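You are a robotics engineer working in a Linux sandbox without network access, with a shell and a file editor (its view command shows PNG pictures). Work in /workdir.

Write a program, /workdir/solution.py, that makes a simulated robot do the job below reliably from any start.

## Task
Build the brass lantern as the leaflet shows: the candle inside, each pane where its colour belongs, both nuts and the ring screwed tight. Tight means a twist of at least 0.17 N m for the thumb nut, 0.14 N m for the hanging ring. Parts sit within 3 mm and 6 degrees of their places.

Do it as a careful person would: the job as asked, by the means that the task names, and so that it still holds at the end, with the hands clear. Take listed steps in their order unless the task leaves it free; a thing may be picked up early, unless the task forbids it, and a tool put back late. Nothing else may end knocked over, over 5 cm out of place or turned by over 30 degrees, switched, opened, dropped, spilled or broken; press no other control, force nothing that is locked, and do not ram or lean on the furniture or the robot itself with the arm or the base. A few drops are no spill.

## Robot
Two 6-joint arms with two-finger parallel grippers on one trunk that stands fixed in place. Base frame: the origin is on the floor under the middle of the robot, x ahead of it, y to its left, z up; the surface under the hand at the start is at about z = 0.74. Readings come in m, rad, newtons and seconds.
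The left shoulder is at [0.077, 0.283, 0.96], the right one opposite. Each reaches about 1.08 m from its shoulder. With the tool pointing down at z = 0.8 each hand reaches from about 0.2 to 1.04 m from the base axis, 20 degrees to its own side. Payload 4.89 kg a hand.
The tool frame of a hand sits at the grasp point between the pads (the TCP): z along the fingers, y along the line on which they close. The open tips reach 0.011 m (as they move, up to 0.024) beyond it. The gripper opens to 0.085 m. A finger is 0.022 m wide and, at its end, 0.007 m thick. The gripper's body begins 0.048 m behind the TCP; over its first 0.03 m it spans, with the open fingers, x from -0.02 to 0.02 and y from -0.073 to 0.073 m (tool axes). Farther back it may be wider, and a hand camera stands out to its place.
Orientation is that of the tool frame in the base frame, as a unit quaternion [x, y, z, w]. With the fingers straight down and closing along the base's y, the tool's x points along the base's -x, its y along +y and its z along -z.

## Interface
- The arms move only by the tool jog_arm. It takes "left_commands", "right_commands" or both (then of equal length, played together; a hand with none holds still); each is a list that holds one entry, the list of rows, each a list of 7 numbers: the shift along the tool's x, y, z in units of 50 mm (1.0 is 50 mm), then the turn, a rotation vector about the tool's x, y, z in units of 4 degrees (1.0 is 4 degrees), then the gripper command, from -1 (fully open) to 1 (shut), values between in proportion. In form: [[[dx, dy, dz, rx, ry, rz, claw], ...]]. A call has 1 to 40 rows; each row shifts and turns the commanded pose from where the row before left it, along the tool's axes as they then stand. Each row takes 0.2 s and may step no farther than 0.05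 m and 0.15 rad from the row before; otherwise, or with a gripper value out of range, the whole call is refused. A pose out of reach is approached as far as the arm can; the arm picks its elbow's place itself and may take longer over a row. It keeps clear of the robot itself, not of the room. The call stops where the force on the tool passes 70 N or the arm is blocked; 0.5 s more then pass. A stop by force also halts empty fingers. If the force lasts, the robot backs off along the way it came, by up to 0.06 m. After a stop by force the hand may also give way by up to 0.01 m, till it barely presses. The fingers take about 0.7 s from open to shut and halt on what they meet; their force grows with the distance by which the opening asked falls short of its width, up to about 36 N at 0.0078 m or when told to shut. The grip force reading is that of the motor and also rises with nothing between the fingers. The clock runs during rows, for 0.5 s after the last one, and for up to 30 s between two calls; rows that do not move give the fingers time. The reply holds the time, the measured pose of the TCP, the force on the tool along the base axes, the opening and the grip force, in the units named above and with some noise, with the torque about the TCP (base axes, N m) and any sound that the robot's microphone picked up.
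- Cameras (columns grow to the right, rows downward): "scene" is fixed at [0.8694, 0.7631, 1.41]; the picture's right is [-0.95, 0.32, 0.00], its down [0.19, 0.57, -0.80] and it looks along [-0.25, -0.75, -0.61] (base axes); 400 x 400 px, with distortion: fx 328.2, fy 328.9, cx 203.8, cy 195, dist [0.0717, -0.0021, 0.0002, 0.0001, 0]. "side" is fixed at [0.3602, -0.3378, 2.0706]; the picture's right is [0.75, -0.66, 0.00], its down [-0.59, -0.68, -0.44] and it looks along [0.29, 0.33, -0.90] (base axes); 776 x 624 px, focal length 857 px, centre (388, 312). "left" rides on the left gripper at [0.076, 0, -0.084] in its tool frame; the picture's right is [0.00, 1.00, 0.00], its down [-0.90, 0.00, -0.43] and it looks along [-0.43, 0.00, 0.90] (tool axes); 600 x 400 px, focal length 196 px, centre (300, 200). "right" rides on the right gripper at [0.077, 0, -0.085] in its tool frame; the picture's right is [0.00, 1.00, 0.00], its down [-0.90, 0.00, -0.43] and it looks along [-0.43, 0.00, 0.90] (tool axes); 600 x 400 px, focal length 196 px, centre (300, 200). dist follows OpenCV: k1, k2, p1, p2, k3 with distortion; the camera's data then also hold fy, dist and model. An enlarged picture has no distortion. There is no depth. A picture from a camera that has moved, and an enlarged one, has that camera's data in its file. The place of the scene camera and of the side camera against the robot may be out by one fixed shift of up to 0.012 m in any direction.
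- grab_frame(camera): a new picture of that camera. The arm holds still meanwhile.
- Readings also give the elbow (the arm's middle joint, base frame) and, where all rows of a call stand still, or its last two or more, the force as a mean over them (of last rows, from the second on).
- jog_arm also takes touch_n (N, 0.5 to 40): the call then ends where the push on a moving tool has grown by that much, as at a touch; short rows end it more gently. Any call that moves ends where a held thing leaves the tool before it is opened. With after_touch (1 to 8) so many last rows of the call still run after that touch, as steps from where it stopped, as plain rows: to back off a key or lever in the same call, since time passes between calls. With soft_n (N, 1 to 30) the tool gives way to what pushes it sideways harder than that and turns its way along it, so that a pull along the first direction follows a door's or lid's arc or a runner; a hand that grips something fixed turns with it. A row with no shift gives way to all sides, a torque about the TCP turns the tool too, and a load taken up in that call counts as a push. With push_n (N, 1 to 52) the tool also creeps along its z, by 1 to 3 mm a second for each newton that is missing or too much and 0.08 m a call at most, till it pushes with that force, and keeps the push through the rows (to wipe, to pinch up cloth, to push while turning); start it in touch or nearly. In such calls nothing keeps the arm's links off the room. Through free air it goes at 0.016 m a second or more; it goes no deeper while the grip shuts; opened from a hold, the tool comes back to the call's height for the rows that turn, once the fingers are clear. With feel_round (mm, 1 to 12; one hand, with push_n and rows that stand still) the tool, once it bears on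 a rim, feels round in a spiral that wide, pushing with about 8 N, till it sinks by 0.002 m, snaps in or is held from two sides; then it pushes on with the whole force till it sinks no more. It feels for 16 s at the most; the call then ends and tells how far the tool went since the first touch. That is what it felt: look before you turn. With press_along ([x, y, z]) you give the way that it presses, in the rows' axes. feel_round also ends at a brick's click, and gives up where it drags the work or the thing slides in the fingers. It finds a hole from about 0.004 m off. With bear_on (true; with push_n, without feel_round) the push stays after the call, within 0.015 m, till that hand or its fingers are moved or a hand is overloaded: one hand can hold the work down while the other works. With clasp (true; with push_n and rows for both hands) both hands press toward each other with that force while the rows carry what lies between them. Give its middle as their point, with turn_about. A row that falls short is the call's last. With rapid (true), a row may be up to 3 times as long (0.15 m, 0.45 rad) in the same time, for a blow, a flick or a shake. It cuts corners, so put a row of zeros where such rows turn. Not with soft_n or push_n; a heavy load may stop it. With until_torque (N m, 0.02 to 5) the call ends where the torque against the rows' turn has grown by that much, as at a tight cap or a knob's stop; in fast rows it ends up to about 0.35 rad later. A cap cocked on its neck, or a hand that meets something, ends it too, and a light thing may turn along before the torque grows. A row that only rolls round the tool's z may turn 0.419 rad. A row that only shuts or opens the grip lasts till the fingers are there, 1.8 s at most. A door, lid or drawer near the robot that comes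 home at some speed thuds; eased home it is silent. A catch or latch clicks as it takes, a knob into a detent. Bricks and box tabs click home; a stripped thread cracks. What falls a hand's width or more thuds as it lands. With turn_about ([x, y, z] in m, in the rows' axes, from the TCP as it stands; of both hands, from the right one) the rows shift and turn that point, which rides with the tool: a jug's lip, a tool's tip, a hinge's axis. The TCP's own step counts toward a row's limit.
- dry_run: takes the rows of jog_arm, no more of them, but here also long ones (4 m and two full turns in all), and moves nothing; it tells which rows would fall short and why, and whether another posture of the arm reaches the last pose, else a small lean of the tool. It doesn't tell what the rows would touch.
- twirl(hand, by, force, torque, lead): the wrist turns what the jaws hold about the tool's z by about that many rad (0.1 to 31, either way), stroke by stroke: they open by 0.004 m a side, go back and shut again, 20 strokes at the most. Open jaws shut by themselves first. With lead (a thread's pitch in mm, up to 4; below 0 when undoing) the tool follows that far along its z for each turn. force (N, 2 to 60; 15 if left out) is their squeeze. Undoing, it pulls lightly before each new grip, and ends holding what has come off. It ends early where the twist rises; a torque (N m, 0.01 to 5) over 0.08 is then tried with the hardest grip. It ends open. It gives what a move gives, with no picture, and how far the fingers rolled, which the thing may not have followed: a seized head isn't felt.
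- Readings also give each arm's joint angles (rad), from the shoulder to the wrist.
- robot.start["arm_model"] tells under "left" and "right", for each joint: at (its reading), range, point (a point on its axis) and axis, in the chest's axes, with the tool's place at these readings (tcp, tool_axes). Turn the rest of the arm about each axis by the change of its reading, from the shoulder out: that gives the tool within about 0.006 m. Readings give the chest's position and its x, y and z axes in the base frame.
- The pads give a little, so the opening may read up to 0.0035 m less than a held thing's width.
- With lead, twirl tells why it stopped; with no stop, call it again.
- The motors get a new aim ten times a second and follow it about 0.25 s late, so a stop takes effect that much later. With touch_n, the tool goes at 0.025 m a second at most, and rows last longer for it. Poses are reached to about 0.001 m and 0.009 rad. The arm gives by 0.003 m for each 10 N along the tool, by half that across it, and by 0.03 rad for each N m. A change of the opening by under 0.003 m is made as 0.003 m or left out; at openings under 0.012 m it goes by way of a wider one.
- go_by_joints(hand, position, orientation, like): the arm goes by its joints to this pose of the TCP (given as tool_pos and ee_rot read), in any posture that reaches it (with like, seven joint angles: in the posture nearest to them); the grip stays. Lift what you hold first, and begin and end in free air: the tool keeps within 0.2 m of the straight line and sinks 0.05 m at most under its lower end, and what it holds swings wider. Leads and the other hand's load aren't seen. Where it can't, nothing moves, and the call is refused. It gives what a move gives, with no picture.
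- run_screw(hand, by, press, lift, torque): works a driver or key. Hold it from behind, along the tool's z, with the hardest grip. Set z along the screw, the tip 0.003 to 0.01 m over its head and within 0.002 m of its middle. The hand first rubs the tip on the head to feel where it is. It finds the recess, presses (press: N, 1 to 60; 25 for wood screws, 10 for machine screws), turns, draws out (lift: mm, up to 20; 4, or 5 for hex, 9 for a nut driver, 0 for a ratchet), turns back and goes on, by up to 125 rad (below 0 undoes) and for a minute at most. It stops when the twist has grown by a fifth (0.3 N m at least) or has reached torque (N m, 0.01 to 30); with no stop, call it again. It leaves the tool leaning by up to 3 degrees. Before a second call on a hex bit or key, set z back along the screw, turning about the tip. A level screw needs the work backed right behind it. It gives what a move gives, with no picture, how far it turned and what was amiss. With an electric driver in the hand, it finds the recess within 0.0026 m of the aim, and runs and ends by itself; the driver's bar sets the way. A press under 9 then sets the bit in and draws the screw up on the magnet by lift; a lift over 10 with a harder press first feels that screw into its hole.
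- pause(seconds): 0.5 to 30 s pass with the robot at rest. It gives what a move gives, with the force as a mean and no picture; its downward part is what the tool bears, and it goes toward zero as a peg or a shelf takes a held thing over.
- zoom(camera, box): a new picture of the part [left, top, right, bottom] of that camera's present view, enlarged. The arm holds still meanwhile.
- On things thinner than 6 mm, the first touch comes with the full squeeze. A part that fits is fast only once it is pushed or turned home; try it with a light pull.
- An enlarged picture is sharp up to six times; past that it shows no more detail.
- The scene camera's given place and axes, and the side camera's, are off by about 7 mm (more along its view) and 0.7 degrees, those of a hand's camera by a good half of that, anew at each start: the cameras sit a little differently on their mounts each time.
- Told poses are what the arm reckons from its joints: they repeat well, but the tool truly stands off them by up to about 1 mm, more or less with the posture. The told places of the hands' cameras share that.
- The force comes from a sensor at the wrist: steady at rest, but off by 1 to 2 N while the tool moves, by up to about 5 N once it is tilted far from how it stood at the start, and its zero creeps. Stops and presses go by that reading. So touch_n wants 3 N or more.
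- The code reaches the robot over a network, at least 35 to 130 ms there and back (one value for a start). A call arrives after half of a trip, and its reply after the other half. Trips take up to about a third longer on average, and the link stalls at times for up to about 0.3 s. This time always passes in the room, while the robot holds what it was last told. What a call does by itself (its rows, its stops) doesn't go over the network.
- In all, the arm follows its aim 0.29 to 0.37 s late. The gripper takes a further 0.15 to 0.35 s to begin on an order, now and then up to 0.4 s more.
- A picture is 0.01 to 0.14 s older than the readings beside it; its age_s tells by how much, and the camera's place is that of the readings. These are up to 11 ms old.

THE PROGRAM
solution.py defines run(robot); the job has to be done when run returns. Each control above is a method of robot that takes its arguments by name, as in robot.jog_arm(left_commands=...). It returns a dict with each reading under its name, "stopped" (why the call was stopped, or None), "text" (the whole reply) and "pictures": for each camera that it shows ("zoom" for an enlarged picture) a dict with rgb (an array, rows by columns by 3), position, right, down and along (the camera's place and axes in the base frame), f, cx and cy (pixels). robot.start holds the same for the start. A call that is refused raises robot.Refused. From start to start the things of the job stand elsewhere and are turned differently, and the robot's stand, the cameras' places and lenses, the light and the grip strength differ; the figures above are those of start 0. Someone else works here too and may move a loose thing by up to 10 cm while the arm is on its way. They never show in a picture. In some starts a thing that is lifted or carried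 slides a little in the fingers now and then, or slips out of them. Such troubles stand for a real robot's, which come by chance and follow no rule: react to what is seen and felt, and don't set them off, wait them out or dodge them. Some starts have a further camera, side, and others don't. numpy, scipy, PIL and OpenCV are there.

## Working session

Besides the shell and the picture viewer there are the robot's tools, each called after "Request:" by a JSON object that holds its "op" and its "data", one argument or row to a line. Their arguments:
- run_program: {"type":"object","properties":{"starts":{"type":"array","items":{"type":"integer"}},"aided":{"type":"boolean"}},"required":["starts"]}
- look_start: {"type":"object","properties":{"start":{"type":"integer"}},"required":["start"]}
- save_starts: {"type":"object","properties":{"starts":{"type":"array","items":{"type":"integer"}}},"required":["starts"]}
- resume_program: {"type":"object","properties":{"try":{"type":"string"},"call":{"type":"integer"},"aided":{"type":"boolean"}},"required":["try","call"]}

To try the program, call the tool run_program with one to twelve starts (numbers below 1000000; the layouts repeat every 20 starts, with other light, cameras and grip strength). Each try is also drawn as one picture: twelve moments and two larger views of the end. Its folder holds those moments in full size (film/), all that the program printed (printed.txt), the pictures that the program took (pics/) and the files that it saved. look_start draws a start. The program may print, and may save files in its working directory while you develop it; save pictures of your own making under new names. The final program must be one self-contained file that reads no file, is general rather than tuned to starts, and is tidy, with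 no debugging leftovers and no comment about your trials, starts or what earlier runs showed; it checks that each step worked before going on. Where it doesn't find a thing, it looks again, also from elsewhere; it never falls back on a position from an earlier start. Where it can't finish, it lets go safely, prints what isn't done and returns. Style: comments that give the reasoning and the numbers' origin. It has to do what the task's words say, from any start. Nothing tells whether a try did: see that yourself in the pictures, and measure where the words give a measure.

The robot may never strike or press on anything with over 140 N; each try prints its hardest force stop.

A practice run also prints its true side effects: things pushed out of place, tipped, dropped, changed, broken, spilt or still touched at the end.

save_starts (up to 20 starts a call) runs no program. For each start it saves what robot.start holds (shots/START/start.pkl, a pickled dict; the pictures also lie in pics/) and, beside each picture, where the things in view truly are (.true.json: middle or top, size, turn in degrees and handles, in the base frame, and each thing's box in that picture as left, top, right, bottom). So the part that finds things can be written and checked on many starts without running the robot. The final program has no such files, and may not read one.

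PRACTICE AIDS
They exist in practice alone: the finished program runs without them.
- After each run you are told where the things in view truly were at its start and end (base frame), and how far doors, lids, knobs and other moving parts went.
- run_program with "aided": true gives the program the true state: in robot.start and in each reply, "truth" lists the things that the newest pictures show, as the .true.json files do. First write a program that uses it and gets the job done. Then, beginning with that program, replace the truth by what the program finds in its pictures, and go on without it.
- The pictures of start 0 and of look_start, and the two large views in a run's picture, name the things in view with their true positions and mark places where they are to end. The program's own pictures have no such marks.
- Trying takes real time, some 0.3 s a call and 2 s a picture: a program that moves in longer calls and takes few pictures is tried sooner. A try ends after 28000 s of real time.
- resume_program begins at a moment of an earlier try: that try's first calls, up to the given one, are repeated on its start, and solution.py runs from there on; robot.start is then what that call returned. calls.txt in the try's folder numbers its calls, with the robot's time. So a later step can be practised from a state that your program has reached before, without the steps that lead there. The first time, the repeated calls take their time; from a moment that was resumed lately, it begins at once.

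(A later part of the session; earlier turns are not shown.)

Request:
{"op": "run_program", "data": {
  "starts": [20,21,22,23,24,25,26,27,28,29,30,31],
  "aided": true
}}

```text
start 20: the program ran to its end; ended at 49 s after 31 calls; force stops 0; side effects: none; picture: runs/010_start20/film.png
truly, at the start (base frame, m): lantern frame middle [0.698, 0.14, 0.814], turned 59.0 degrees; green pane middle [0.871, 0.344, 0.802], turned -89.0 degrees; red pane middle [0.873, 0.269, 0.802], turned -89.0 degrees; blue pane middle [0.874, 0.194, 0.802], turned -89.0 degrees; red pane middle [0.859, -0.124, 0.802], turned -91.0 degrees; blue pane middle [0.858, -0.199, 0.802], turned -91.0 degrees; green pane middle [0.856, -0.274, 0.802], turned -91.0 degrees; pillar candle middle [0.751, 0.328, 0.776], turned 124.0 degrees; lantern roof middle [0.705, -0.167, 0.781], turned 165.0 degrees; thumb nut middle [0.602, 0.369, 0.755], turned -162.0 degrees; thumb nut middle [0.658, 0.33, 0.755], turned -31.0 degrees; hanging ring middle [0.898, 0.062, 0.748], turned -114.0 degrees; pane rack middle [0.858, -0.199, 0.753], turned -91.0 degrees
truly, at the end (base frame, m): lantern frame middle [0.698, 0.14, 0.814], turned 59.0 degrees; green pane middle [0.871, 0.344, 0.802], turned -89.0 degrees; red pane middle [0.873, 0.269, 0.802], turned -89.0 degrees; blue pane middle [0.874, 0.194, 0.802], turned -89.0 degrees; red pane middle [0.859, -0.124, 0.802], turned -91.0 degrees; blue pane middle [0.858, -0.199, 0.802], turned -91.0 degrees; green pane middle [0.856, -0.274, 0.802], turned -91.0 degrees; pillar candle middle [0.751, 0.328, 0.776], turned 124.0 degrees; lantern roof middle [0.705, -0.167, 0.781], turned 165.0 degrees; thumb nut middle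 [0.602, 0.369, 0.755], turned -162.0 degrees; thumb nut middle [0.658, 0.33, 0.755], turned -31.0 degrees; hanging ring middle [0.898, 0.062, 0.748], turned -114.0 degrees
    [1] jog_arm r 14  t=3.5 p=[ 449.4 -519.6 1060.1] F=[-0.2  0.6 -0.9] T=[-0.08 -0.04  0.  ] w=85.0 ff=0.1 q7=-0.592
    [2] jog_arm l 6  t=5.3 p=[ 600.3  499.3 1060.5] F=[ 0.3 -0.2  0.1] T=[0.03 0.05 0.  ] w=85.0 ff=0.2 q7=-0.394
    [4] jog_arm l 7  t=7.5 p=[ 820.1  499.2 1060.4] F=[0.4 0.3 0. ] T=[-0.03  0.07 -0.01] w=85.0 ff=0.0 q7=-0.281
    [6] jog_arm l 9  t=10.0 p=[ 779.9  170.3 1060.5] F=[0.3 0.3 0. ] T=[-0.03  0.05  0.01] w=85.0 ff=0.1 q7=0.157
    [8] jog_arm l 6  t=11.9 p=[ 599.5  169.3 1059.9] F=[0.2 0.  0.1] T=[0.   0.05 0.02] w=85.0 ff=0.0 q7=0.208
    [10] jog_arm l 14  t=15.5 p=[698.6 139.4 980.3] F=[ 0.5  0.6 -0.1] T=[-0.08  0.09  0.01] w=85.0 ff=0.1 q7=-1.176
    [12] jog_arm l 12  t=18.6 p=[698.6 139.3 980.2] F=[ 0.3  0.3 -0.3] T=[-0.05  0.05  0.01] w=85.0 ff=0.0 q7=0.223
    [14] jog_arm l 12  t=21.7 p=[698.3 139.4 979.8] F=[0.5 0.1 0. ] T=[-0.02  0.07  0.01] w=85.0 ff=0.1 q7=1.618
    [16] jog_arm l 15  t=25.4 p=[ 450.6  520.1 1060.3] F=[ 0.7 -0.2 -0.4] T=[0.04 0.1  0.03] w=85.0 ff=0.0 q7=-0.59
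    [17] jog_arm r 7  t=27.6 p=[ 599.6 -399.5 1060.2] F=[-0.2 -0.5  0.1] T=[ 0.08 -0.03  0.  ] w=85.0 ff=0.1 q7=-0.215
    [19] jog_arm r 8  t=29.9 p=[ 819.7 -400.2 1060.6] F=[-0.3 -0.5 -0.1] T=[ 0.07 -0.07  0.01] w=85.0 ff=0.1 q7=-0.154
    [21] jog_arm r 9  t=32.5 p=[ 780.4  -69.3 1060.4] F=[-0.2 -0.3 -0.3] T=[ 0.06 -0.05  0.01] w=85.0 ff=0.0 q7=0.283
    [23] jog_arm r 6  t=34.4 p=[ 599.9  -68.9 1059.7] F=[ 0.1 -0.5 -0.1] T=[0.07 0.01 0.02] w=85.0 ff=0.0 q7=0.374
    [25] jog_arm r 14  t=37.9 p=[698.4 139.7 980.4] F=[-0.6 -0.7 -0.3] T=[ 0.09 -0.09  0.03] w=85.0 ff=0.1 q7=1.958
    [27] jog_arm r 12  t=41.1 p=[698.5 139.8 980.6] F=[0.1 0.2 0.3] T=[-0.03  0.01  0.01] w=85.0 ff=0.1 q7=0.56
    [29] jog_arm r 12  t=44.2 p=[698.  139.9 980.6] F=[-0.1  0.3  0.2] T=[-0.04 -0.01  0.  ] w=85.0 ff=0.0 q7=-0.836
    [31] jog_arm r 19  t=48.7 p=[ 448.3 -518.9 1060. ] F=[-0.3 -0.2  0.2] T=[ 0.01 -0.07  0.01] w=85.0 ff=0.0 q7=-0.59

start 21: the program ran to its end; ended at 51 s after 31 calls; force stops 0; side effects: none; picture: runs/010_start21/film.png
truly, at the start (base frame, m): lantern frame middle [0.689, 0.058, 0.814], turned 4.0 degrees; green pane middle [0.754, 0.342, 0.802], turned -69.0 degrees; red pane middle [0.781, 0.272, 0.802], turned -69.0 degrees; blue pane middle [0.808, 0.202, 0.802], turned -69.0 degrees; red pane middle [0.783, -0.107, 0.802], turned -73.0 degrees; blue pane middle [0.805, -0.178, 0.802], turned -73.0 degrees; green pane middle [0.827, -0.25, 0.802], turned -73.0 degrees; pillar candle middle [0.538, 0.215, 0.776], turned 173.0 degrees; lantern roof middle [0.632, -0.198, 0.781], turned 179.0 degrees; thumb nut middle [0.609, 0.207, 0.755], turned 0.0 degrees; thumb nut middle [0.655, 0.407, 0.755], turned -156.0 degrees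; hanging ring middle [0.639, -0.097, 0.748], turned 99.0 degrees; pane rack middle [0.781, 0.272, 0.753], turned -69.0 degrees; pane rack middle [0.805, -0.178, 0.753], turned -73.0 degrees; leaflet middle [1.019, 0.063, 0.873], turned -88.0 degrees
truly, at the end (base frame, m): lantern frame middle [0.689, 0.058, 0.814], turned 4.0 degrees; green pane middle [0.754, 0.342, 0.802], turned -69.0 degrees; red pane middle [0.781, 0.272, 0.802], turned -69.0 degrees; blue pane middle [0.808, 0.202, 0.802], turned -69.0 degrees; red pane middle [0.783, -0.107, 0.802], turned -73.0 degrees; blue pane middle [0.805, -0.178, 0.802], turned -73.0 degrees; green pane middle [0.827, -0.25, 0.802], turned -73.0 degrees; pillar candle middle [0.538, 0.215, 0.776], turned 173.0 degrees; lantern roof middle [0.632, -0.198, 0.781], turned 179.0 degrees; thumb nut middle [0.609, 0.207, 0.755], turned 0.0 degrees; thumb nut middle [0.655, 0.407, 0.755], turned -156.0 degrees; hanging ring middle [0.639, -0.097, 0.748], turned 99.0 degrees
    [1] jog_arm r 10  t=2.8 p=[ 450.2 -519.9 1059.7] F=[-0.5  0.4  0.3] T=[-0.05 -0.07 -0.02] w=85.3 ff=0.2 q7=-0.59
    [2] jog_arm l 8  t=5.2 p=[ 599.8  499.9 1059.9] F=[-0.1 -0.3  0.3] T=[ 0.05 -0.04  0.01] w=85.3 ff=0.0 q7=-0.396
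    [4] jog_arm l 8  t=7.7 p=[ 819.9  500.2 1059.7] F=[-0.5  0.3 -0.6] T=[-0.05 -0.09  0.  ] w=85.3 ff=0.1 q7=-0.283
    [6] jog_arm l 10  t=10.5 p=[ 780.   170.5 1060.3] F=[-0.1  0.2  0. ] T=[-0.03 -0.02  0.  ] w=85.3 ff=0.0 q7=0.155
    [8] jog_arm l 6  t=12.6 p=[ 600.6  170.5 1060.3] F=[ 0.6 -0.1  0. ] T=[ 0.02  0.07 -0.01] w=85.3 ff=0.1 q7=0.204
    [10] jog_arm l 14  t=16.3 p=[689.7  58.1 980.5] F=[ 0.6  0.2 -0.3] T=[-0.03  0.08  0.01] w=85.3 ff=0.0 q7=-1.059
    [12] jog_arm l 12  t=19.5 p=[688.8  57.7 980.7] F=[0.3 0.4 0.1] T=[-0.07  0.03  0.  ] w=85.3 ff=0.1 q7=0.332
    [14] jog_arm l 12  t=22.8 p=[689.   57.9 981. ] F=[ 1.2  0.4 -0.4] T=[-0.06  0.16  0.  ] w=85.3 ff=0.0 q7=1.733
    [16] jog_arm l 15  t=26.7 p=[ 449.1  520.1 1059.6] F=[-0.1  0.3  0. ] T=[-0.03 -0.05  0.  ] w=85.3 ff=0.1 q7=-0.59
    [17] jog_arm r 7  t=28.9 p=[ 600.4 -399.4 1059.5] F=[-0.4 -0.1  0.3] T=[ 0.01 -0.07 -0.03] w=85.3 ff=0.1 q7=-0.213
    [19] jog_arm r 8  t=31.4 p=[ 819.8 -399.6 1060. ] F=[-0.3  0.3  0.4] T=[-0.07 -0.06 -0.01] w=85.3 ff=0.1 q7=-0.15
    [21] jog_arm r 10  t=34.2 p=[ 780.1  -69.9 1060.2] F=[-0.1 -0.1  0.6] T=[ 0.01 -0.06 -0.01] w=85.3 ff=0.1 q7=0.284
    [23] jog_arm r 6  t=36.3 p=[ 600.3  -70.4 1060. ] F=[-0.5  0.2  0.3] T=[-0.04 -0.08 -0.02] w=85.3 ff=0.1 q7=0.365
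    [25] jog_arm r 14  t=40.0 p=[689.1  57.9 979.8] F=[-0.2  0.4  0.5] T=[-0.06 -0.05  0.01] w=85.3 ff=0.0 q7=1.878
    [27] jog_arm r 12  t=43.3 p=[689.4  58.1 979.7] F=[0.1 0.2 0.2] T=[-0.06 -0.01 -0.01] w=85.3 ff=0.1 q7=0.48
    [29] jog_arm r 12  t=46.5 p=[689.4  58.2 979.7] F=[0.4 0.2 0.4] T=[-0.04  0.05  0.01] w=85.3 ff=0.2 q7=-0.913
    [31] jog_arm r 19  t=51.2 p=[ 450.6 -520.  1061.4] F=[0.2 0.4 0.3] T=[-0.04  0.03  0.  ] w=85.3 ff=0.1 q7=-0.585

start 22: the program ran to its end; ended at 49 s after 31 calls; force stops 0; side effects: none; picture: runs/010_start22/film.png
truly, at the start (base frame, m): lantern frame middle [0.542, 0.104, 0.814], turned 158.0 degrees; green pane middle [0.607, 0.419, 0.802], turned -55.0 degrees; red pane middle [0.65, 0.357, 0.802], turned -55.0 degrees; blue pane middle [0.693, 0.296, 0.802], turned -55.0 degrees; red pane middle [0.731, -0.029, 0.802], turned -95.0 degrees; blue pane middle [0.724, -0.103, 0.802], turned -95.0 degrees; green pane middle [0.718, -0.178, 0.802], turned -95.0 degrees; pillar candle middle [0.748, 0.199, 0.776], turned 179.0 degrees; lantern roof middle [0.634, -0.367, 0.781], turned -98.0 degrees; thumb nut middle [0.76, 0.143, 0.755], turned -74.0 degrees; thumb nut middle [0.446, 0.378, 0.755], turned -94.0 degrees; hanging ring middle [0.631, -0.117, 0.748], turned -76.0 degrees; pane rack middle [0.724, -0.103, 0.753], turned -95.0 degrees; pane rack middle [0.65, 0.357, 0.753], turned -55.0 degrees
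truly, at the end (base frame, m): lantern frame middle [0.542, 0.104, 0.814], turned 158.0 degrees; green pane middle [0.607, 0.419, 0.802], turned -55.0 degrees; red pane middle [0.65, 0.357, 0.802], turned -55.0 degrees; blue pane middle [0.693, 0.296, 0.802], turned -55.0 degrees; red pane middle [0.731, -0.029, 0.802], turned -95.0 degrees; blue pane middle [0.724, -0.103, 0.802], turned -95.0 degrees; green pane middle [0.718, -0.178, 0.802], turned -95.0 degrees; pillar candle middle [0.748, 0.199, 0.776], turned 179.0 degrees; lantern roof middle [0.634, -0.367, 0.781], turned -98.0 degrees; thumb nut middle [0.76, 0.143, 0.755], turned -74.0 degrees; thumb nut middle [0.446, 0.378, 0.755], turned -94.0 degrees; hanging ring middle [0.631, -0.117, 0.748], turned -76.0 degrees; pane rack middle [0.65, 0.357, 0.753], turned -55.0 degrees
    [1] jog_arm r 12  t=3.1 p=[ 450.2 -519.9 1059.6] F=[-0.1 -0.2 -0.4] T=[ 0.02 -0.01  0.  ] w=85.2 ff=0.1 q7=-0.59
    [2] jog_arm l 5  t=4.7 p=[ 600.2  500.1 1059.7] F=[-0.3 -0.2  0.4] T=[ 0.02 -0.05  0.  ] w=85.2 ff=0.0 q7=-0.396
    [4] jog_arm l 8  t=7.0 p=[ 820.2  499.8 1060.1] F=[-0.2  0.   0.1] T=[-0.03 -0.04  0.  ] w=85.2 ff=0.0 q7=-0.281
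    [6] jog_arm l 10  t=9.7 p=[ 780.4  170.  1060.3] F=[ 0.2 -0.2 -0.1] T=[ 0.01  0.03 -0.01] w=85.2 ff=0.1 q7=0.157
    [8] jog_arm l 6  t=11.7 p=[ 600.4  170.7 1059.5] F=[ 0.1 -0.2 -0.1] T=[0.01 0.02 0.  ] w=85.2 ff=0.2 q7=0.206
    [10] jog_arm l 14  t=15.2 p=[543.  104.2 979.4] F=[ 0.1 -0.4  0.6] T=[0.02 0.02 0.01] w=85.2 ff=0.0 q7=-1.049
    [12] jog_arm l 12  t=18.3 p=[542.9 104.3 979.2] F=[-0.3  0.1  0.6] T=[-0.05 -0.03  0.01] w=85.2 ff=0.0 q7=0.347
    [14] jog_arm l 12  t=21.4 p=[542.6 104.2 980. ] F=[-0.4 -0.1  0.6] T=[ 0.01 -0.05 -0.01] w=85.2 ff=0.1 q7=1.742
    [16] jog_arm l 15  t=25.2 p=[ 449.7  519.4 1060.5] F=[-0.1 -0.2  0.4] T=[ 0.01 -0.05  0.03] w=85.2 ff=0.2 q7=-0.592
    [17] jog_arm r 7  t=27.3 p=[ 600.2 -399.6 1059.6] F=[ 0.2 -0.1 -0.3] T=[0.02 0.02 0.  ] w=85.2 ff=0.1 q7=-0.213
    [19] jog_arm r 8  t=29.6 p=[ 820.4 -399.7 1060.4] F=[-0.1  0.  -0.3] T=[-0.01 -0.01  0.  ] w=85.2 ff=0.1 q7=-0.15
    [21] jog_arm r 10  t=32.3 p=[ 779.4  -70.2 1060.6] F=[ 0.   0.3 -0.4] T=[-0.05  0.    0.  ] w=85.2 ff=0.1 q7=0.284
    [23] jog_arm r 6  t=34.2 p=[ 600.   -71.1 1059.5] F=[0.3 0.2 0. ] T=[-0.03  0.05  0.  ] w=85.2 ff=0.0 q7=0.363
    [25] jog_arm r 14  t=37.8 p=[542.1 103.8 979.9] F=[ 0.3  0.3 -0.1] T=[-0.05  0.04  0.  ] w=85.2 ff=0.1 q7=2.033
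    [27] jog_arm r 12  t=40.9 p=[541.8 103.9 980.3] F=[ 0.4  0.  -0.1] T=[0.   0.07 0.  ] w=85.2 ff=0.1 q7=0.634
    [29] jog_arm r 12  t=44.0 p=[542.  103.7 979.9] F=[ 0.3  0.6 -0.4] T=[-0.09  0.06 -0.01] w=85.2 ff=0.1 q7=-0.761
    [31] jog_arm r 19  t=48.5 p=[ 448.8 -520.5 1059.3] F=[ 0.1  0.4 -0.3] T=[-0.07  0.03  0.  ] w=85.2 ff=0.1 q7=-0.592

start 23: the program ran to its end; ended at 50 s after 31 calls; force stops 0; side effects: none; picture: runs/010_start23/film.png
truly, at the start (base frame, m): lantern frame middle [0.805, 0.003, 0.814], turned -91.0 degrees; green pane middle [0.759, 0.38, 0.802], turned -102.0 degrees; red pane middle [0.743, 0.307, 0.802], turned -102.0 degrees; blue pane middle [0.727, 0.233, 0.802], turned -102.0 degrees; red pane middle [0.818, -0.195, 0.802], turned -68.0 degrees; blue pane middle [0.846, -0.265, 0.802], turned -68.0 degrees; green pane middle [0.874, -0.335, 0.802], turned -68.0 degrees; pillar candle middle [0.615, 0.066, 0.776], turned -38.0 degrees; lantern roof middle [0.664, -0.298, 0.781], turned -119.0 degrees; thumb nut middle [0.85, 0.148, 0.755], turned -96.0 degrees; thumb nut middle [0.617, 0.151, 0.755], turned 112.0 degrees; hanging ring middle [0.626, -0.05, 0.748], turned 13.0 degrees; pane rack middle [0.743, 0.307, 0.753], turned -102.0 degrees; pane rack middle [0.846, -0.265, 0.753], turned -68.0 degrees
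truly, at the end (base frame, m): lantern frame middle [0.805, 0.003, 0.814], turned -91.0 degrees; green pane middle [0.759, 0.38, 0.802], turned -102.0 degrees; red pane middle [0.743, 0.307, 0.802], turned -102.0 degrees; blue pane middle [0.727, 0.233, 0.802], turned -102.0 degrees; red pane middle [0.818, -0.195, 0.802], turned -68.0 degrees; blue pane middle [0.846, -0.265, 0.802], turned -68.0 degrees; green pane middle [0.874, -0.335, 0.802], turned -68.0 degrees; pillar candle middle [0.615, 0.066, 0.776], turned -38.0 degrees; lantern roof middle [0.664, -0.298, 0.781], turned -119.0 degrees; thumb nut middle [0.85, 0.148, 0.755], turned -96.0 degrees; thumb nut middle [0.617, 0.151, 0.755], turned 112.0 degrees; hanging ring middle [0.626, -0.05, 0.748], turned 13.0 degrees
    [1] jog_arm r 10  t=2.8 p=[ 449.7 -520.1 1059.6] F=[ 0.1  0.5 -0.5] T=[-0.07  0.04 -0.02] w=85.1 ff=0.1 q7=-0.59
    [2] jog_arm l 9  t=5.3 p=[ 599.4  500.4 1060. ] F=[ 0.6 -0.7 -0.1] T=[0.1  0.07 0.01] w=85.1 ff=0.2 q7=-0.396
    [4] jog_arm l 7  t=7.5 p=[ 819.8  499.8 1060.1] F=[-0.4 -0.7 -0.1] T=[ 0.09 -0.05  0.  ] w=85.1 ff=0.0 q7=-0.281
    [6] jog_arm l 10  t=10.2 p=[ 780.4  170.4 1059.6] F=[ 0.5 -0.2  0.1] T=[0.02 0.07 0.  ] w=85.1 ff=0.0 q7=0.157
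    [8] jog_arm l 7  t=12.4 p=[ 599.6  170.  1059.8] F=[ 0.2  0.2 -0.4] T=[ 0.    0.02 -0.01] w=85.1 ff=0.2 q7=0.208
    [10] jog_arm l 14  t=16.0 p=[805.4   3.4 979.5] F=[ 0.2 -0.6 -0.1] T=[0.09 0.02 0.  ] w=85.1 ff=0.1 q7=-1.044
    [12] jog_arm l 12  t=19.2 p=[805.4   3.3 979.8] F=[ 0.3 -0.4 -0.2] T=[ 0.05  0.05 -0.01] w=85.1 ff=0.1 q7=0.353
    [14] jog_arm l 12  t=22.4 p=[805.3   3.2 979.6] F=[ 0.7 -0.6 -0.4] T=[0.07 0.1  0.  ] w=85.1 ff=0.0 q7=1.749
    [16] jog_arm l 18  t=26.8 p=[ 448.4  519.7 1059. ] F=[ 0.1 -0.3 -0.2] T=[0.06 0.03 0.  ] w=85.1 ff=0.1 q7=-0.592
    [17] jog_arm r 7  t=28.9 p=[ 599.5 -399.8 1059.3] F=[-0.9 -0.2  0.2] T=[ 0.03 -0.12 -0.01] w=85.1 ff=0.1 q7=-0.213
    [19] jog_arm r 8  t=31.2 p=[ 819.8 -400.  1059.8] F=[-0.8  0.  -0.7] T=[-0.02 -0.12 -0.01] w=85.1 ff=0.1 q7=-0.15
    [21] jog_arm r 9  t=33.8 p=[ 779.7  -68.9 1059.9] F=[-0.5  0.2  0. ] T=[-0.07 -0.07 -0.01] w=85.1 ff=0.0 q7=0.286
    [23] jog_arm r 6  t=35.8 p=[ 600.3  -69.9 1059.8] F=[ 0.3  0.2 -0.2] T=[-0.03  0.08 -0.03] w=85.1 ff=0.1 q7=0.367
    [25] jog_arm r 14  t=39.4 p=[805.2   4.1 979.9] F=[-0.1  0.1 -0.2] T=[-0.04 -0.01 -0.01] w=85.1 ff=0.0 q7=1.752
    [27] jog_arm r 12  t=42.5 p=[805.3   3.9 979.8] F=[-0.1  0.5 -0.5] T=[-0.08  0.   -0.03] w=85.1 ff=0.0 q7=0.358
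    [29] jog_arm r 12  t=45.7 p=[805.6   3.8 979.9] F=[0.2 0.  0.1] T=[ 0.    0.05 -0.01] w=85.1 ff=0.1 q7=-1.038
    [31] jog_arm r 17  t=49.9 p=[ 451.2 -520.  1060.2] F=[-0.3  1.2 -1. ] T=[-0.18 -0.04  0.01] w=85.1 ff=0.2 q7=-0.59

start 24: the program ran to its end; ended at 53 s after 31 calls; force stops 0; side effects: none; picture: runs/010_start24/film.png
truly, at the start (base frame, m): lantern frame middle [0.819, 0.024, 0.814], turned -90.0 degrees; green pane middle [0.784, 0.413, 0.802], turned -69.0 degrees; red pane middle [0.81, 0.343, 0.802], turned -69.0 degrees; blue pane middle [0.836, 0.273, 0.802], turned -69.0 degrees; red pane middle [0.869, -0.166, 0.802], turned -104.0 degrees; blue pane middle [0.851, -0.239, 0.802], turned -104.0 degrees; green pane middle [0.832, -0.312, 0.802], turned -104.0 degrees; pillar candle middle [0.681, 0.07, 0.776], turned 149.0 degrees; lantern roof middle [0.68, -0.27, 0.781], turned -177.0 degrees; thumb nut middle [0.653, 0.145, 0.755], turned -22.0 degrees; thumb nut middle [0.926, 0.276, 0.755], turned 15.0 degrees; hanging ring middle [0.693, 0.002, 0.748], turned 68.0 degrees; pane rack middle [0.81, 0.343, 0.753], turned -69.0 degrees
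truly, at the end (base frame, m): lantern frame middle [0.819, 0.024, 0.814], turned -90.0 degrees; green pane middle [0.784, 0.413, 0.802], turned -69.0 degrees; red pane middle [0.81, 0.343, 0.802], turned -69.0 degrees; blue pane middle [0.836, 0.273, 0.802], turned -69.0 degrees; red pane middle [0.869, -0.166, 0.802], turned -104.0 degrees; blue pane middle [0.851, -0.239, 0.802], turned -104.0 degrees; green pane middle [0.832, -0.312, 0.802], turned -104.0 degrees; pillar candle middle [0.681, 0.07, 0.776], turned 149.0 degrees; lantern roof middle [0.68, -0.27, 0.781], turned -177.0 degrees; thumb nut middle [0.653, 0.145, 0.755], turned -22.0 degrees; thumb nut middle [0.926, 0.276, 0.755], turned 15.0 degrees; hanging ring middle [0.693, 0.002, 0.748], turned 68.0 degrees
    [1] jog_arm r 10  t=2.8 p=[ 449.9 -519.7 1059.9] F=[ 0.5  0.1 -0.1] T=[-0.01  0.09  0.  ] w=85.3 ff=0.0 q7=-0.59
    [2] jog_arm l 8  t=5.2 p=[ 600.2  500.1 1060.1] F=[0.2 0.8 1. ] T=[-0.1   0.01  0.  ] w=85.3 ff=0.0 q7=-0.396
    [4] jog_arm l 7  t=7.5 p=[ 820.3  499.9 1059.7] F=[-0.1  0.   0.6] T=[ 0.   -0.01  0.  ] w=85.3 ff=0.1 q7=-0.281
    [6] jog_arm l 10  t=10.5 p=[ 779.8  170.2 1060.5] F=[0.3 0.1 0.5] T=[-0.02  0.03  0.  ] w=85.3 ff=0.0 q7=0.157
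    [8] jog_arm l 6  t=12.7 p=[ 599.8  171.  1060.7] F=[0.7 0.5 0.6] T=[-0.06  0.1   0.01] w=85.3 ff=0.0 q7=0.204
    [10] jog_arm l 14  t=16.4 p=[819.   24.1 980. ] F=[0.  0.2 0.7] T=[-0.03 -0.01  0.01] w=85.3 ff=0.1 q7=-1.072
    [12] jog_arm l 12  t=19.8 p=[818.8  24.  979.9] F=[0.4 1.4 0.5] T=[-0.2   0.06  0.  ] w=85.3 ff=0.0 q7=0.321
    [14] jog_arm l 12  t=23.1 p=[818.7  23.9 980.4] F=[0.4 0.7 0.4] T=[-0.1   0.06 -0.01] w=85.3 ff=0.1 q7=1.717
    [16] jog_arm l 17  t=27.5 p=[ 450.9  521.1 1059.1] F=[0.2 0.  0.3] T=[0.   0.01 0.  ] w=85.3 ff=0.1 q7=-0.59
    [17] jog_arm r 7  t=29.7 p=[ 600.  -399.4 1059.7] F=[ 0.6 -0.3 -0.3] T=[0.04 0.09 0.01] w=85.3 ff=0.0 q7=-0.213
    [19] jog_arm r 8  t=32.3 p=[ 819.5 -400.  1060.6] F=[-0.1 -0.5 -0.8] T=[ 0.05 -0.01  0.01] w=85.3 ff=0.1 q7=-0.152
    [21] jog_arm r 10  t=35.2 p=[ 780.   -70.5 1060.4] F=[ 0.  -0.1 -0.7] T=[ 0.02 -0.01  0.01] w=85.3 ff=0.1 q7=0.284
    [23] jog_arm r 7  t=37.6 p=[ 600.2  -70.2 1061.2] F=[0.5 0.  0.1] T=[0.01 0.08 0.01] w=85.3 ff=0.1 q7=0.367
    [25] jog_arm r 14  t=41.4 p=[808.7  17.5 980.6] F=[ 0.5 -0.4  0.3] T=[0.06 0.06 0.  ] w=85.3 ff=0.1 q7=1.773
    [27] jog_arm r 12  t=44.7 p=[808.7  17.3 980.2] F=[ 0.2 -0.6  0.2] T=[0.07 0.03 0.  ] w=85.3 ff=0.0 q7=0.375
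    [29] jog_arm r 12  t=48.1 p=[808.9  17.4 981.4] F=[0.6 0.4 0.2] T=[-0.05  0.08  0.01] w=85.3 ff=0.0 q7=-1.019
    [31] jog_arm r 17  t=52.5 p=[ 449.9 -520.  1061.6] F=[ 0.2  0.1 -0.3] T=[-0.01  0.03  0.01] w=85.3 ff=0.0 q7=-0.592

start 25: the program ran to its end; ended at 51 s after 31 calls; force stops 0; side effects: none; picture: runs/010_start25/film.png
truly, at the start (base frame, m): lantern frame middle [0.721, -0.056, 0.814], turned -70.0 degrees; green pane middle [0.728, 0.287, 0.802], turned -110.0 degrees; red pane middle [0.702, 0.216, 0.802], turned -110.0 degrees; blue pane middle [0.676, 0.146, 0.802], turned -110.0 degrees; red pane middle [0.761, -0.215, 0.802], turned -94.0 degrees; blue pane middle [0.756, -0.289, 0.802], turned -94.0 degrees; green pane middle [0.751, -0.364, 0.802], turned -94.0 degrees; pillar candle middle [0.541, -0.092, 0.776], turned -68.0 degrees; lantern roof middle [0.612, -0.311, 0.781], turned -82.0 degrees; thumb nut middle [0.859, 0.226, 0.755], turned 161.0 degrees; thumb nut middle [0.538, -0.036, 0.755], turned 111.0 degrees; hanging ring middle [0.777, -0.462, 0.748], turned 62.0 degrees; pane rack middle [0.702, 0.216, 0.753], turned -110.0 degrees; pane rack middle [0.756, -0.289, 0.753], turned -94.0 degrees
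truly, at the end (base frame, m): lantern frame middle [0.721, -0.056, 0.814], turned -70.0 degrees; green pane middle [0.728, 0.287, 0.802], turned -110.0 degrees; red pane middle [0.702, 0.216, 0.802], turned -110.0 degrees; blue pane middle [0.676, 0.146, 0.802], turned -110.0 degrees; red pane middle [0.761, -0.215, 0.802], turned -94.0 degrees; blue pane middle [0.756, -0.289, 0.802], turned -94.0 degrees; green pane middle [0.751, -0.364, 0.802], turned -94.0 degrees; pillar candle middle [0.541, -0.092, 0.776], turned -68.0 degrees; lantern roof middle [0.612, -0.311, 0.781], turned -82.0 degrees; thumb nut middle [0.859, 0.226, 0.755], turned 161.0 degrees; thumb nut middle [0.538, -0.036, 0.755], turned 111.0 degrees; hanging ring middle [0.777, -0.462, 0.748], turned 62.0 degrees
    [1] jog_arm r 9  t=2.6 p=[ 449.9 -520.2 1059.2] F=[ 0.4  0.6 -0.1] T=[-0.09  0.07 -0.01] w=85.2 ff=0.0 q7=-0.59
    [2] jog_arm l 11  t=5.5 p=[ 599.3  500.8 1060.3] F=[-0.5 -0.6 -0.5] T=[ 0.12 -0.05  0.  ] w=85.2 ff=0.1 q7=-0.398
    [4] jog_arm l 7  t=7.7 p=[ 819.9  500.1 1059.8] F=[ 0.1 -0.2 -0.5] T=[0.05 0.03 0.01] w=85.2 ff=0.1 q7=-0.283
    [6] jog_arm l 10  t=10.5 p=[ 780.5  170.5 1060.5] F=[-0.5  0.2  0. ] T=[-0.01 -0.05  0.01] w=85.2 ff=0.1 q7=0.155
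    [8] jog_arm l 6  t=12.5 p=[ 600.4  170.3 1060. ] F=[ 0.1 -0.1  0. ] T=[0.02 0.04 0.01] w=85.2 ff=0.1 q7=0.204
    [10] jog_arm l 14  t=16.1 p=[721.9 -55.2 980. ] F=[-0.5 -0.3 -0.1] T=[ 0.03 -0.06  0.02] w=85.2 ff=0.1 q7=-0.934
    [12] jog_arm l 12  t=19.4 p=[721.9 -55.1 980.2] F=[-0.5  0.3  0.1] T=[-0.02 -0.05  0.02] w=85.2 ff=0.1 q7=0.456
    [14] jog_arm l 12  t=22.6 p=[722.  -55.2 980.4] F=[-0.1 -0.5  0.3] T=[0.09 0.01 0.  ] w=85.2 ff=0.0 q7=1.85
    [16] jog_arm l 18  t=27.0 p=[ 449.4  520.  1057.2] F=[ 0.1 -0.6 -0.3] T=[0.11 0.01 0.01] w=85.2 ff=0.1 q7=-0.588
    [17] jog_arm r 7  t=29.1 p=[ 599.8 -399.5 1059.9] F=[-0.1  0.  -0.3] T=[-0.01 -0.01 -0.01] w=85.2 ff=0.0 q7=-0.213
    [19] jog_arm r 8  t=31.5 p=[ 821.  -400.2 1059.5] F=[0.4 0.4 0. ] T=[-0.07  0.05  0.  ] w=85.2 ff=0.1 q7=-0.15
    [21] jog_arm r 10  t=34.4 p=[ 780.2  -70.5 1060. ] F=[0.1 0.2 0.2] T=[-0.02  0.01  0.  ] w=85.2 ff=0.1 q7=0.284
    [23] jog_arm r 7  t=36.5 p=[ 600.5  -71.1 1059.9] F=[0.7 0.6 0. ] T=[-0.08  0.11 -0.01] w=85.2 ff=0.1 q7=0.365
    [25] jog_arm r 14  t=40.2 p=[722.1 -56.5 980. ] F=[0.1 0.9 0.7] T=[-0.13  0.01  0.01] w=85.2 ff=0.1 q7=1.721
    [27] jog_arm r 12  t=43.4 p=[722.  -56.4 980.1] F=[ 1.2  0.2 -0.2] T=[-0.03  0.17  0.  ] w=85.2 ff=0.0 q7=0.321
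    [29] jog_arm r 12  t=46.6 p=[721.9 -56.3 980. ] F=[ 0.2 -0.1  0. ] T=[0.01 0.02 0.  ] w=85.2 ff=0.1 q7=-1.072
    [31] jog_arm r 17  t=50.8 p=[ 450.7 -520.6 1060.3] F=[0.4 0.4 0.4] T=[-0.05  0.06 -0.02] w=85.2 ff=0.0 q7=-0.59

start 26: the program ran to its end; ended at 49 s after 31 calls; force stops 0; side effects: none; picture: runs/010_start26/film.png
truly, at the start (base frame, m): lantern frame middle [0.641, -0.008, 0.814], turned 99.0 degrees; green pane middle [0.63, 0.294, 0.802], turned -68.0 degrees; red pane middle [0.658, 0.225, 0.802], turned -68.0 degrees; blue pane middle [0.687, 0.155, 0.802], turned -68.0 degrees; red pane middle [0.73, -0.192, 0.802], turned -95.0 degrees; blue pane middle [0.723, -0.267, 0.802], turned -95.0 degrees; green pane middle [0.716, -0.341, 0.802], turned -95.0 degrees; pillar candle middle [0.481, 0.182, 0.776], turned 6.0 degrees; lantern roof middle [0.56, -0.354, 0.781], turned 95.0 degrees; thumb nut middle [0.598, 0.418, 0.755], turned 159.0 degrees; thumb nut middle [0.5, 0.028, 0.755], turned -107.0 degrees; hanging ring middle [0.524, -0.142, 0.748], turned -99.0 degrees; pane rack middle [0.723, -0.267, 0.753], turned -95.0 degrees; pane rack middle [0.658, 0.225, 0.753], turned -68.0 degrees; leaflet middle [0.915, -0.069, 0.873], turned -79.0 degrees
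truly, at the end (base frame, m): lantern frame middle [0.641, -0.008, 0.814], turned 99.0 degrees; green pane middle [0.63, 0.294, 0.802], turned -68.0 degrees; red pane middle [0.658, 0.225, 0.802], turned -68.0 degrees; blue pane middle [0.687, 0.155, 0.802], turned -68.0 degrees; red pane middle [0.73, -0.192, 0.802], turned -95.0 degrees; blue pane middle [0.723, -0.267, 0.802], turned -95.0 degrees; green pane middle [0.716, -0.341, 0.802], turned -95.0 degrees; pillar candle middle [0.481, 0.182, 0.776], turned 6.0 degrees; lantern roof middle [0.56, -0.354, 0.781], turned 95.0 degrees; thumb nut middle [0.598, 0.418, 0.755], turned 159.0 degrees; thumb nut middle [0.5, 0.028, 0.755], turned -107.0 degrees; hanging ring middle [0.524, -0.142, 0.748], turned -99.0 degrees
    [1] jog_arm r 11  t=2.9 p=[ 449.7 -519.9 1059.9] F=[-0.1 -0.8 -0.4] T=[ 0.1  -0.01  0.01] w=85.3 ff=0.1 q7=-0.592
    [2] jog_arm l 7  t=5.0 p=[ 599.9  499.9 1060.1] F=[ 0.7 -0.4 -0.6] T=[0.06 0.09 0.02] w=85.3 ff=0.1 q7=-0.396
    [4] jog_arm l 7  t=7.2 p=[ 819.7  499.9 1059.9] F=[-0.5 -0.5 -0.6] T=[ 0.07 -0.08  0.01] w=85.3 ff=0.1 q7=-0.283
    [6] jog_arm l 10  t=10.0 p=[ 780.3  169.6 1060.4] F=[-0.2 -0.2 -0.4] T=[ 0.03 -0.04  0.01] w=85.3 ff=0.0 q7=0.157
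    [8] jog_arm l 6  t=11.9 p=[ 600.3  169.4 1060.2] F=[-0.4 -0.2  0.6] T=[ 0.02 -0.05  0.01] w=85.3 ff=0.1 q7=0.206
    [10] jog_arm l 14  t=15.5 p=[641.9  -8.9 980.4] F=[-0.1 -0.2  0.1] T=[ 0.03 -0.01  0.02] w=85.3 ff=0.0 q7=-0.949
    [12] jog_arm l 12  t=18.6 p=[641.8  -9.  980.4] F=[ 0.3 -0.3  0. ] T=[0.03 0.03 0.01] w=85.3 ff=0.2 q7=0.454
    [14] jog_arm l 12  t=21.8 p=[641.6  -9.1 980.2] F=[ 0.2 -0.4  0.1] T=[0.06 0.03 0.01] w=85.3 ff=0.0 q7=1.841
    [16] jog_arm l 16  t=25.8 p=[ 449.7  519.2 1058.3] F=[-0.3 -1.   0.1] T=[ 0.15 -0.05  0.02] w=85.3 ff=0.0 q7=-0.59
    [17] jog_arm r 7  t=27.9 p=[ 600.4 -399.8 1059.4] F=[-0.5 -0.1 -0.5] T=[ 0.   -0.08  0.  ] w=85.3 ff=0.0 q7=-0.213
    [19] jog_arm r 8  t=30.2 p=[ 819.3 -400.4 1060.1] F=[-0.7  0.5 -1.2] T=[-0.07 -0.11 -0.01] w=85.3 ff=0.2 q7=-0.152
    [21] jog_arm r 10  t=33.0 p=[ 779.   -70.4 1060.9] F=[-0.5  0.2 -0.6] T=[-0.02 -0.09  0.01] w=85.3 ff=0.1 q7=0.284
    [23] jog_arm r 7  t=35.1 p=[ 599.7  -70.6 1060.7] F=[-0.2 -0.2 -0.3] T=[ 0.02 -0.03  0.01] w=85.3 ff=0.0 q7=0.365
    [25] jog_arm r 14  t=38.7 p=[640.8  -8.5 980.6] F=[ 0.   0.1 -0.5] T=[-0.02 -0.01  0.01] w=85.3 ff=0.0 q7=1.824
    [27] jog_arm r 12  t=41.8 p=[640.9  -8.9 981. ] F=[-0.6  0.1 -0.2] T=[ 0.   -0.09  0.  ] w=85.3 ff=0.0 q7=0.429
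    [29] jog_arm r 12  t=45.0 p=[640.6  -8.9 980.8] F=[-0.8  0.3  0.5] T=[-0.04 -0.12  0.  ] w=85.3 ff=0.0 q7=-0.97
    [31] jog_arm r 17  t=49.1 p=[ 448.5 -520.  1061.7] F=[-0.7  0.3 -0.5] T=[-0.04 -0.1   0.01] w=85.3 ff=0.1 q7=-0.593

start 27: the program ran to its end; ended at 51 s after 31 calls; force stops 0; side effects: none; picture: runs/010_start27/film.png
truly, at the start (base frame, m): lantern frame middle [0.696, -0.002, 0.814], turned 2.0 degrees; green pane middle [0.736, 0.375, 0.802], turned -68.0 degrees; red pane middle [0.764, 0.305, 0.802], turned -68.0 degrees; blue pane middle [0.792, 0.235, 0.802], turned -68.0 degrees; red pane middle [0.779, -0.214, 0.802], turned -71.0 degrees; blue pane middle [0.803, -0.285, 0.802], turned -71.0 degrees; green pane middle [0.827, -0.356, 0.802], turned -71.0 degrees; pillar candle middle [0.542, -0.102, 0.776], turned -44.0 degrees; lantern roof middle [0.578, -0.343, 0.781], turned 77.0 degrees; thumb nut middle [0.782, 0.125, 0.755], turned -38.0 degrees; thumb nut middle [0.659, 0.242, 0.755], turned -59.0 degrees; hanging ring middle [0.691, -0.136, 0.748], turned -86.0 degrees; pane rack middle [0.803, -0.285, 0.753], turned -71.0 degrees; pane rack middle [0.764, 0.305, 0.753], turned -68.0 degrees
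truly, at the end (base frame, m): lantern frame middle [0.696, -0.002, 0.814], turned 2.0 degrees; green pane middle [0.736, 0.375, 0.802], turned -68.0 degrees; red pane middle [0.764, 0.305, 0.802], turned -68.0 degrees; blue pane middle [0.792, 0.235, 0.802], turned -68.0 degrees; red pane middle [0.779, -0.214, 0.802], turned -71.0 degrees; blue pane middle [0.803, -0.285, 0.802], turned -71.0 degrees; green pane middle [0.827, -0.356, 0.802], turned -71.0 degrees; pillar candle middle [0.542, -0.102, 0.776], turned -44.0 degrees; lantern roof middle [0.578, -0.343, 0.781], turned 77.0 degrees; thumb nut middle [0.782, 0.125, 0.755], turned -38.0 degrees; thumb nut middle [0.659, 0.242, 0.755], turned -59.0 degrees; hanging ring middle [0.691, -0.136, 0.748], turned -86.0 degrees
    [1] jog_arm r 10  t=2.8 p=[ 449.7 -519.9 1060. ] F=[0.6 0.5 0. ] T=[-0.05  0.09 -0.01] w=85.3 ff=0.0 q7=-0.59
    [2] jog_arm l 9  t=5.4 p=[ 599.5  500.3 1060.2] F=[ 0.2 -0.8 -0.1] T=[0.11 0.03 0.02] w=85.3 ff=0.0 q7=-0.396
    [4] jog_arm l 7  t=7.7 p=[ 819.3  499.8 1060.2] F=[-0.2 -0.3  0. ] T=[ 0.03 -0.02 -0.01] w=85.3 ff=0.0 q7=-0.283
    [6] jog_arm l 10  t=10.6 p=[ 780.9  169.1 1060.5] F=[ 0.   0.1 -0.1] T=[-0.03  0.01 -0.01] w=85.3 ff=0.0 q7=0.157
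    [8] jog_arm l 6  t=12.7 p=[ 600.1  169.2 1059.6] F=[ 0.5 -0.3 -0.2] T=[ 0.04  0.05 -0.01] w=85.3 ff=0.1 q7=0.215
    [10] jog_arm l 14  t=16.4 p=[696.6  -2.3 980. ] F=[-0.1 -0.3  0.1] T=[ 0.05 -0.02 -0.01] w=85.3 ff=0.0 q7=-0.984
    [12] jog_arm l 12  t=19.7 p=[696.6  -2.3 980.1] F=[ 0.  -0.5  0.1] T=[ 0.08  0.01 -0.02] w=85.3 ff=0.0 q7=0.41
    [14] jog_arm l 12  t=23.0 p=[696.7  -2.4 980.2] F=[-0.1 -0.5 -0.5] T=[ 0.07 -0.01 -0.02] w=85.3 ff=0.0 q7=1.81
    [16] jog_arm l 17  t=27.3 p=[ 450.3  519.8 1058.3] F=[ 0.2 -0.6  0.1] T=[ 0.08  0.05 -0.01] w=85.3 ff=0.2 q7=-0.586
    [17] jog_arm r 7  t=29.5 p=[ 599.9 -399.3 1059.7] F=[ 0.2 -0.6  0.4] T=[ 0.08  0.03 -0.01] w=85.3 ff=0.0 q7=-0.213
    [19] jog_arm r 8  t=32.0 p=[ 819.7 -399.6 1060.4] F=[-0.1  0.1  0.4] T=[-0.03  0.    0.01] w=85.3 ff=0.1 q7=-0.15
    [21] jog_arm r 9  t=34.7 p=[ 779.5  -69.8 1060.8] F=[ 0.4 -0.4  0.2] T=[0.06 0.04 0.01] w=85.3 ff=0.0 q7=0.284
    [23] jog_arm r 6  t=36.8 p=[ 599.   -70.4 1060.3] F=[ 0.4 -0.6 -0.2] T=[0.09 0.07 0.01] w=85.3 ff=0.0 q7=0.365
    [25] jog_arm r 14  t=40.5 p=[695.2  -1.4 980.1] F=[ 0.1 -0.3  0.9] T=[0.03 0.02 0.01] w=85.3 ff=0.0 q7=1.803
    [27] jog_arm r 12  t=43.8 p=[695.2  -1.3 979.9] F=[ 0.2 -0.1  0.4] T=[0.02 0.03 0.02] w=85.3 ff=0.0 q7=0.401
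    [29] jog_arm r 12  t=47.1 p=[695.2  -1.3 980. ] F=[ 0.4 -0.3  0.6] T=[0.04 0.06 0.  ] w=85.3 ff=0.1 q7=-0.993
    [31] jog_arm r 17  t=51.4 p=[ 450.3 -520.  1060.2] F=[ 0.3 -0.2  0.2] T=[0.02 0.06 0.  ] w=85.3 ff=0.0 q7=-0.59

start 28: the program ran to its end; ended at 48 s after 31 calls; force stops 0; side effects: none; picture: runs/010_start28/film.png
truly, at the start (base frame, m): lantern frame middle [0.747, 0.015, 0.814], turned 23.0 degrees; green pane middle [0.92, 0.345, 0.802], turned -111.0 degrees; red pane middle [0.894, 0.275, 0.802], turned -111.0 degrees; blue pane middle [0.867, 0.204, 0.802], turned -111.0 degrees; red pane middle [0.914, -0.071, 0.802], turned -83.0 degrees; blue pane middle [0.923, -0.145, 0.802], turned -83.0 degrees; green pane middle [0.933, -0.22, 0.802], turned -83.0 degrees; pillar candle middle [0.79, 0.15, 0.776], turned 98.0 degrees; lantern roof middle [0.738, -0.245, 0.781], turned -68.0 degrees; thumb nut middle [0.682, 0.222, 0.755], turned -119.0 degrees; thumb nut middle [0.616, 0.23, 0.755], turned 145.0 degrees; hanging ring middle [0.894, 0.005, 0.748], turned -1.0 degrees
truly, at the end (base frame, m): lantern frame middle [0.747, 0.015, 0.814], turned 23.0 degrees; green pane middle [0.92, 0.345, 0.802], turned -111.0 degrees; red pane middle [0.894, 0.275, 0.802], turned -111.0 degrees; blue pane middle [0.867, 0.204, 0.802], turned -111.0 degrees; red pane middle [0.914, -0.071, 0.802], turned -83.0 degrees; blue pane middle [0.923, -0.145, 0.802], turned -83.0 degrees; green pane middle [0.933, -0.22, 0.802], turned -83.0 degrees; pillar candle middle [0.79, 0.15, 0.776], turned 98.0 degrees; lantern roof middle [0.738, -0.245, 0.781], turned -68.0 degrees; thumb nut middle [0.682, 0.222, 0.755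], turned -119.0 degrees; thumb nut middle [0.616, 0.23, 0.755], turned 145.0 degrees; hanging ring middle [0.894, 0.005, 0.748], turned -1.0 degrees
    [1] jog_arm r 11  t=2.9 p=[ 450.  -519.7 1059.7] F=[ 0.   0.3 -0.2] T=[-0.06  0.    0.  ] w=85.1 ff=0.0 q7=-0.59
    [2] jog_arm l 8  t=5.1 p=[ 600.   500.3 1060.1] F=[0.5 0.  0.1] T=[-0.01  0.05  0.02] w=85.1 ff=0.0 q7=-0.396
    [4] jog_arm l 7  t=7.2 p=[ 819.8  499.8 1059.8] F=[0.  0.1 0.2] T=[-0.02 -0.02  0.  ] w=85.1 ff=0.1 q7=-0.281
    [6] jog_arm l 10  t=9.9 p=[ 780.1  170.3 1060.3] F=[0.4 0.1 0.4] T=[-0.03  0.06  0.  ] w=85.1 ff=0.1 q7=0.157
    [8] jog_arm l 6  t=11.8 p=[ 600.4  170.8 1059.8] F=[ 0.7 -0.1  0.8] T=[0.01 0.11 0.  ] w=85.1 ff=0.1 q7=0.206
    [10] jog_arm l 14  t=15.4 p=[747.   15.3 979.7] F=[0.1 0.3 0.6] T=[-0.03  0.    0.01] w=85.1 ff=0.1 q7=-1.028
    [12] jog_arm l 12  t=18.5 p=[747.5  15.5 979.9] F=[0.  0.8 0.5] T=[-0.14 -0.02  0.01] w=85.1 ff=0.1 q7=0.36
    [14] jog_arm l 12  t=21.6 p=[747.5  15.6 979.9] F=[ 0.3 -0.1  0. ] T=[0.01 0.05 0.  ] w=85.1 ff=0.1 q7=1.761
    [16] jog_arm l 17  t=25.7 p=[ 449.9  520.8 1057.2] F=[-0.1  0.5  0.6] T=[-0.08 -0.02  0.02] w=85.1 ff=0.1 q7=-0.597
    [17] jog_arm r 7  t=27.7 p=[ 600.  -399.5 1060. ] F=[-0.2  0.1  0.1] T=[-0.02  0.    0.01] w=85.1 ff=0.2 q7=-0.213
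    [19] jog_arm r 7  t=29.8 p=[ 820.1 -400.6 1059.6] F=[-0.5  0.5 -0.1] T=[-0.06 -0.05  0.  ] w=85.1 ff=0.0 q7=-0.152
    [21] jog_arm r 10  t=32.5 p=[ 780.3  -70.1 1060.1] F=[-0.4  0.2 -0.2] T=[-0.02 -0.05  0.  ] w=85.1 ff=0.1 q7=0.284
    [23] jog_arm r 6  t=34.5 p=[ 600.3  -70.6 1059.5] F=[-0.7  0.1  0.1] T=[-0.01 -0.09  0.01] w=85.1 ff=0.1 q7=0.365
    [25] jog_arm r 14  t=38.0 p=[747.8  14.4 980.1] F=[ 0.  -0.1  0.1] T=[0.01 0.03 0.  ] w=85.1 ff=0.0 q7=1.794
    [27] jog_arm r 12  t=41.1 p=[747.7  14.5 979.7] F=[0.  0.  0.2] T=[-0.01  0.01 -0.01] w=85.1 ff=0.0 q7=0.396
    [29] jog_arm r 12  t=44.2 p=[748.   14.5 979.7] F=[-0.3 -0.1  0.3] T=[ 0.02 -0.04  0.  ] w=85.1 ff=0.0 q7=-0.993
    [31] jog_arm r 17  t=48.3 p=[ 450.4 -519.7 1060.4] F=[-0.1  0.2  0.3] T=[-0.03  0.02 -0.01] w=85.1 ff=0.1 q7=-0.59

start 29: the program ran to its end; ended at 49 s after 31 calls; force stops 0; side effects: none; picture: runs/010_start29/film.png
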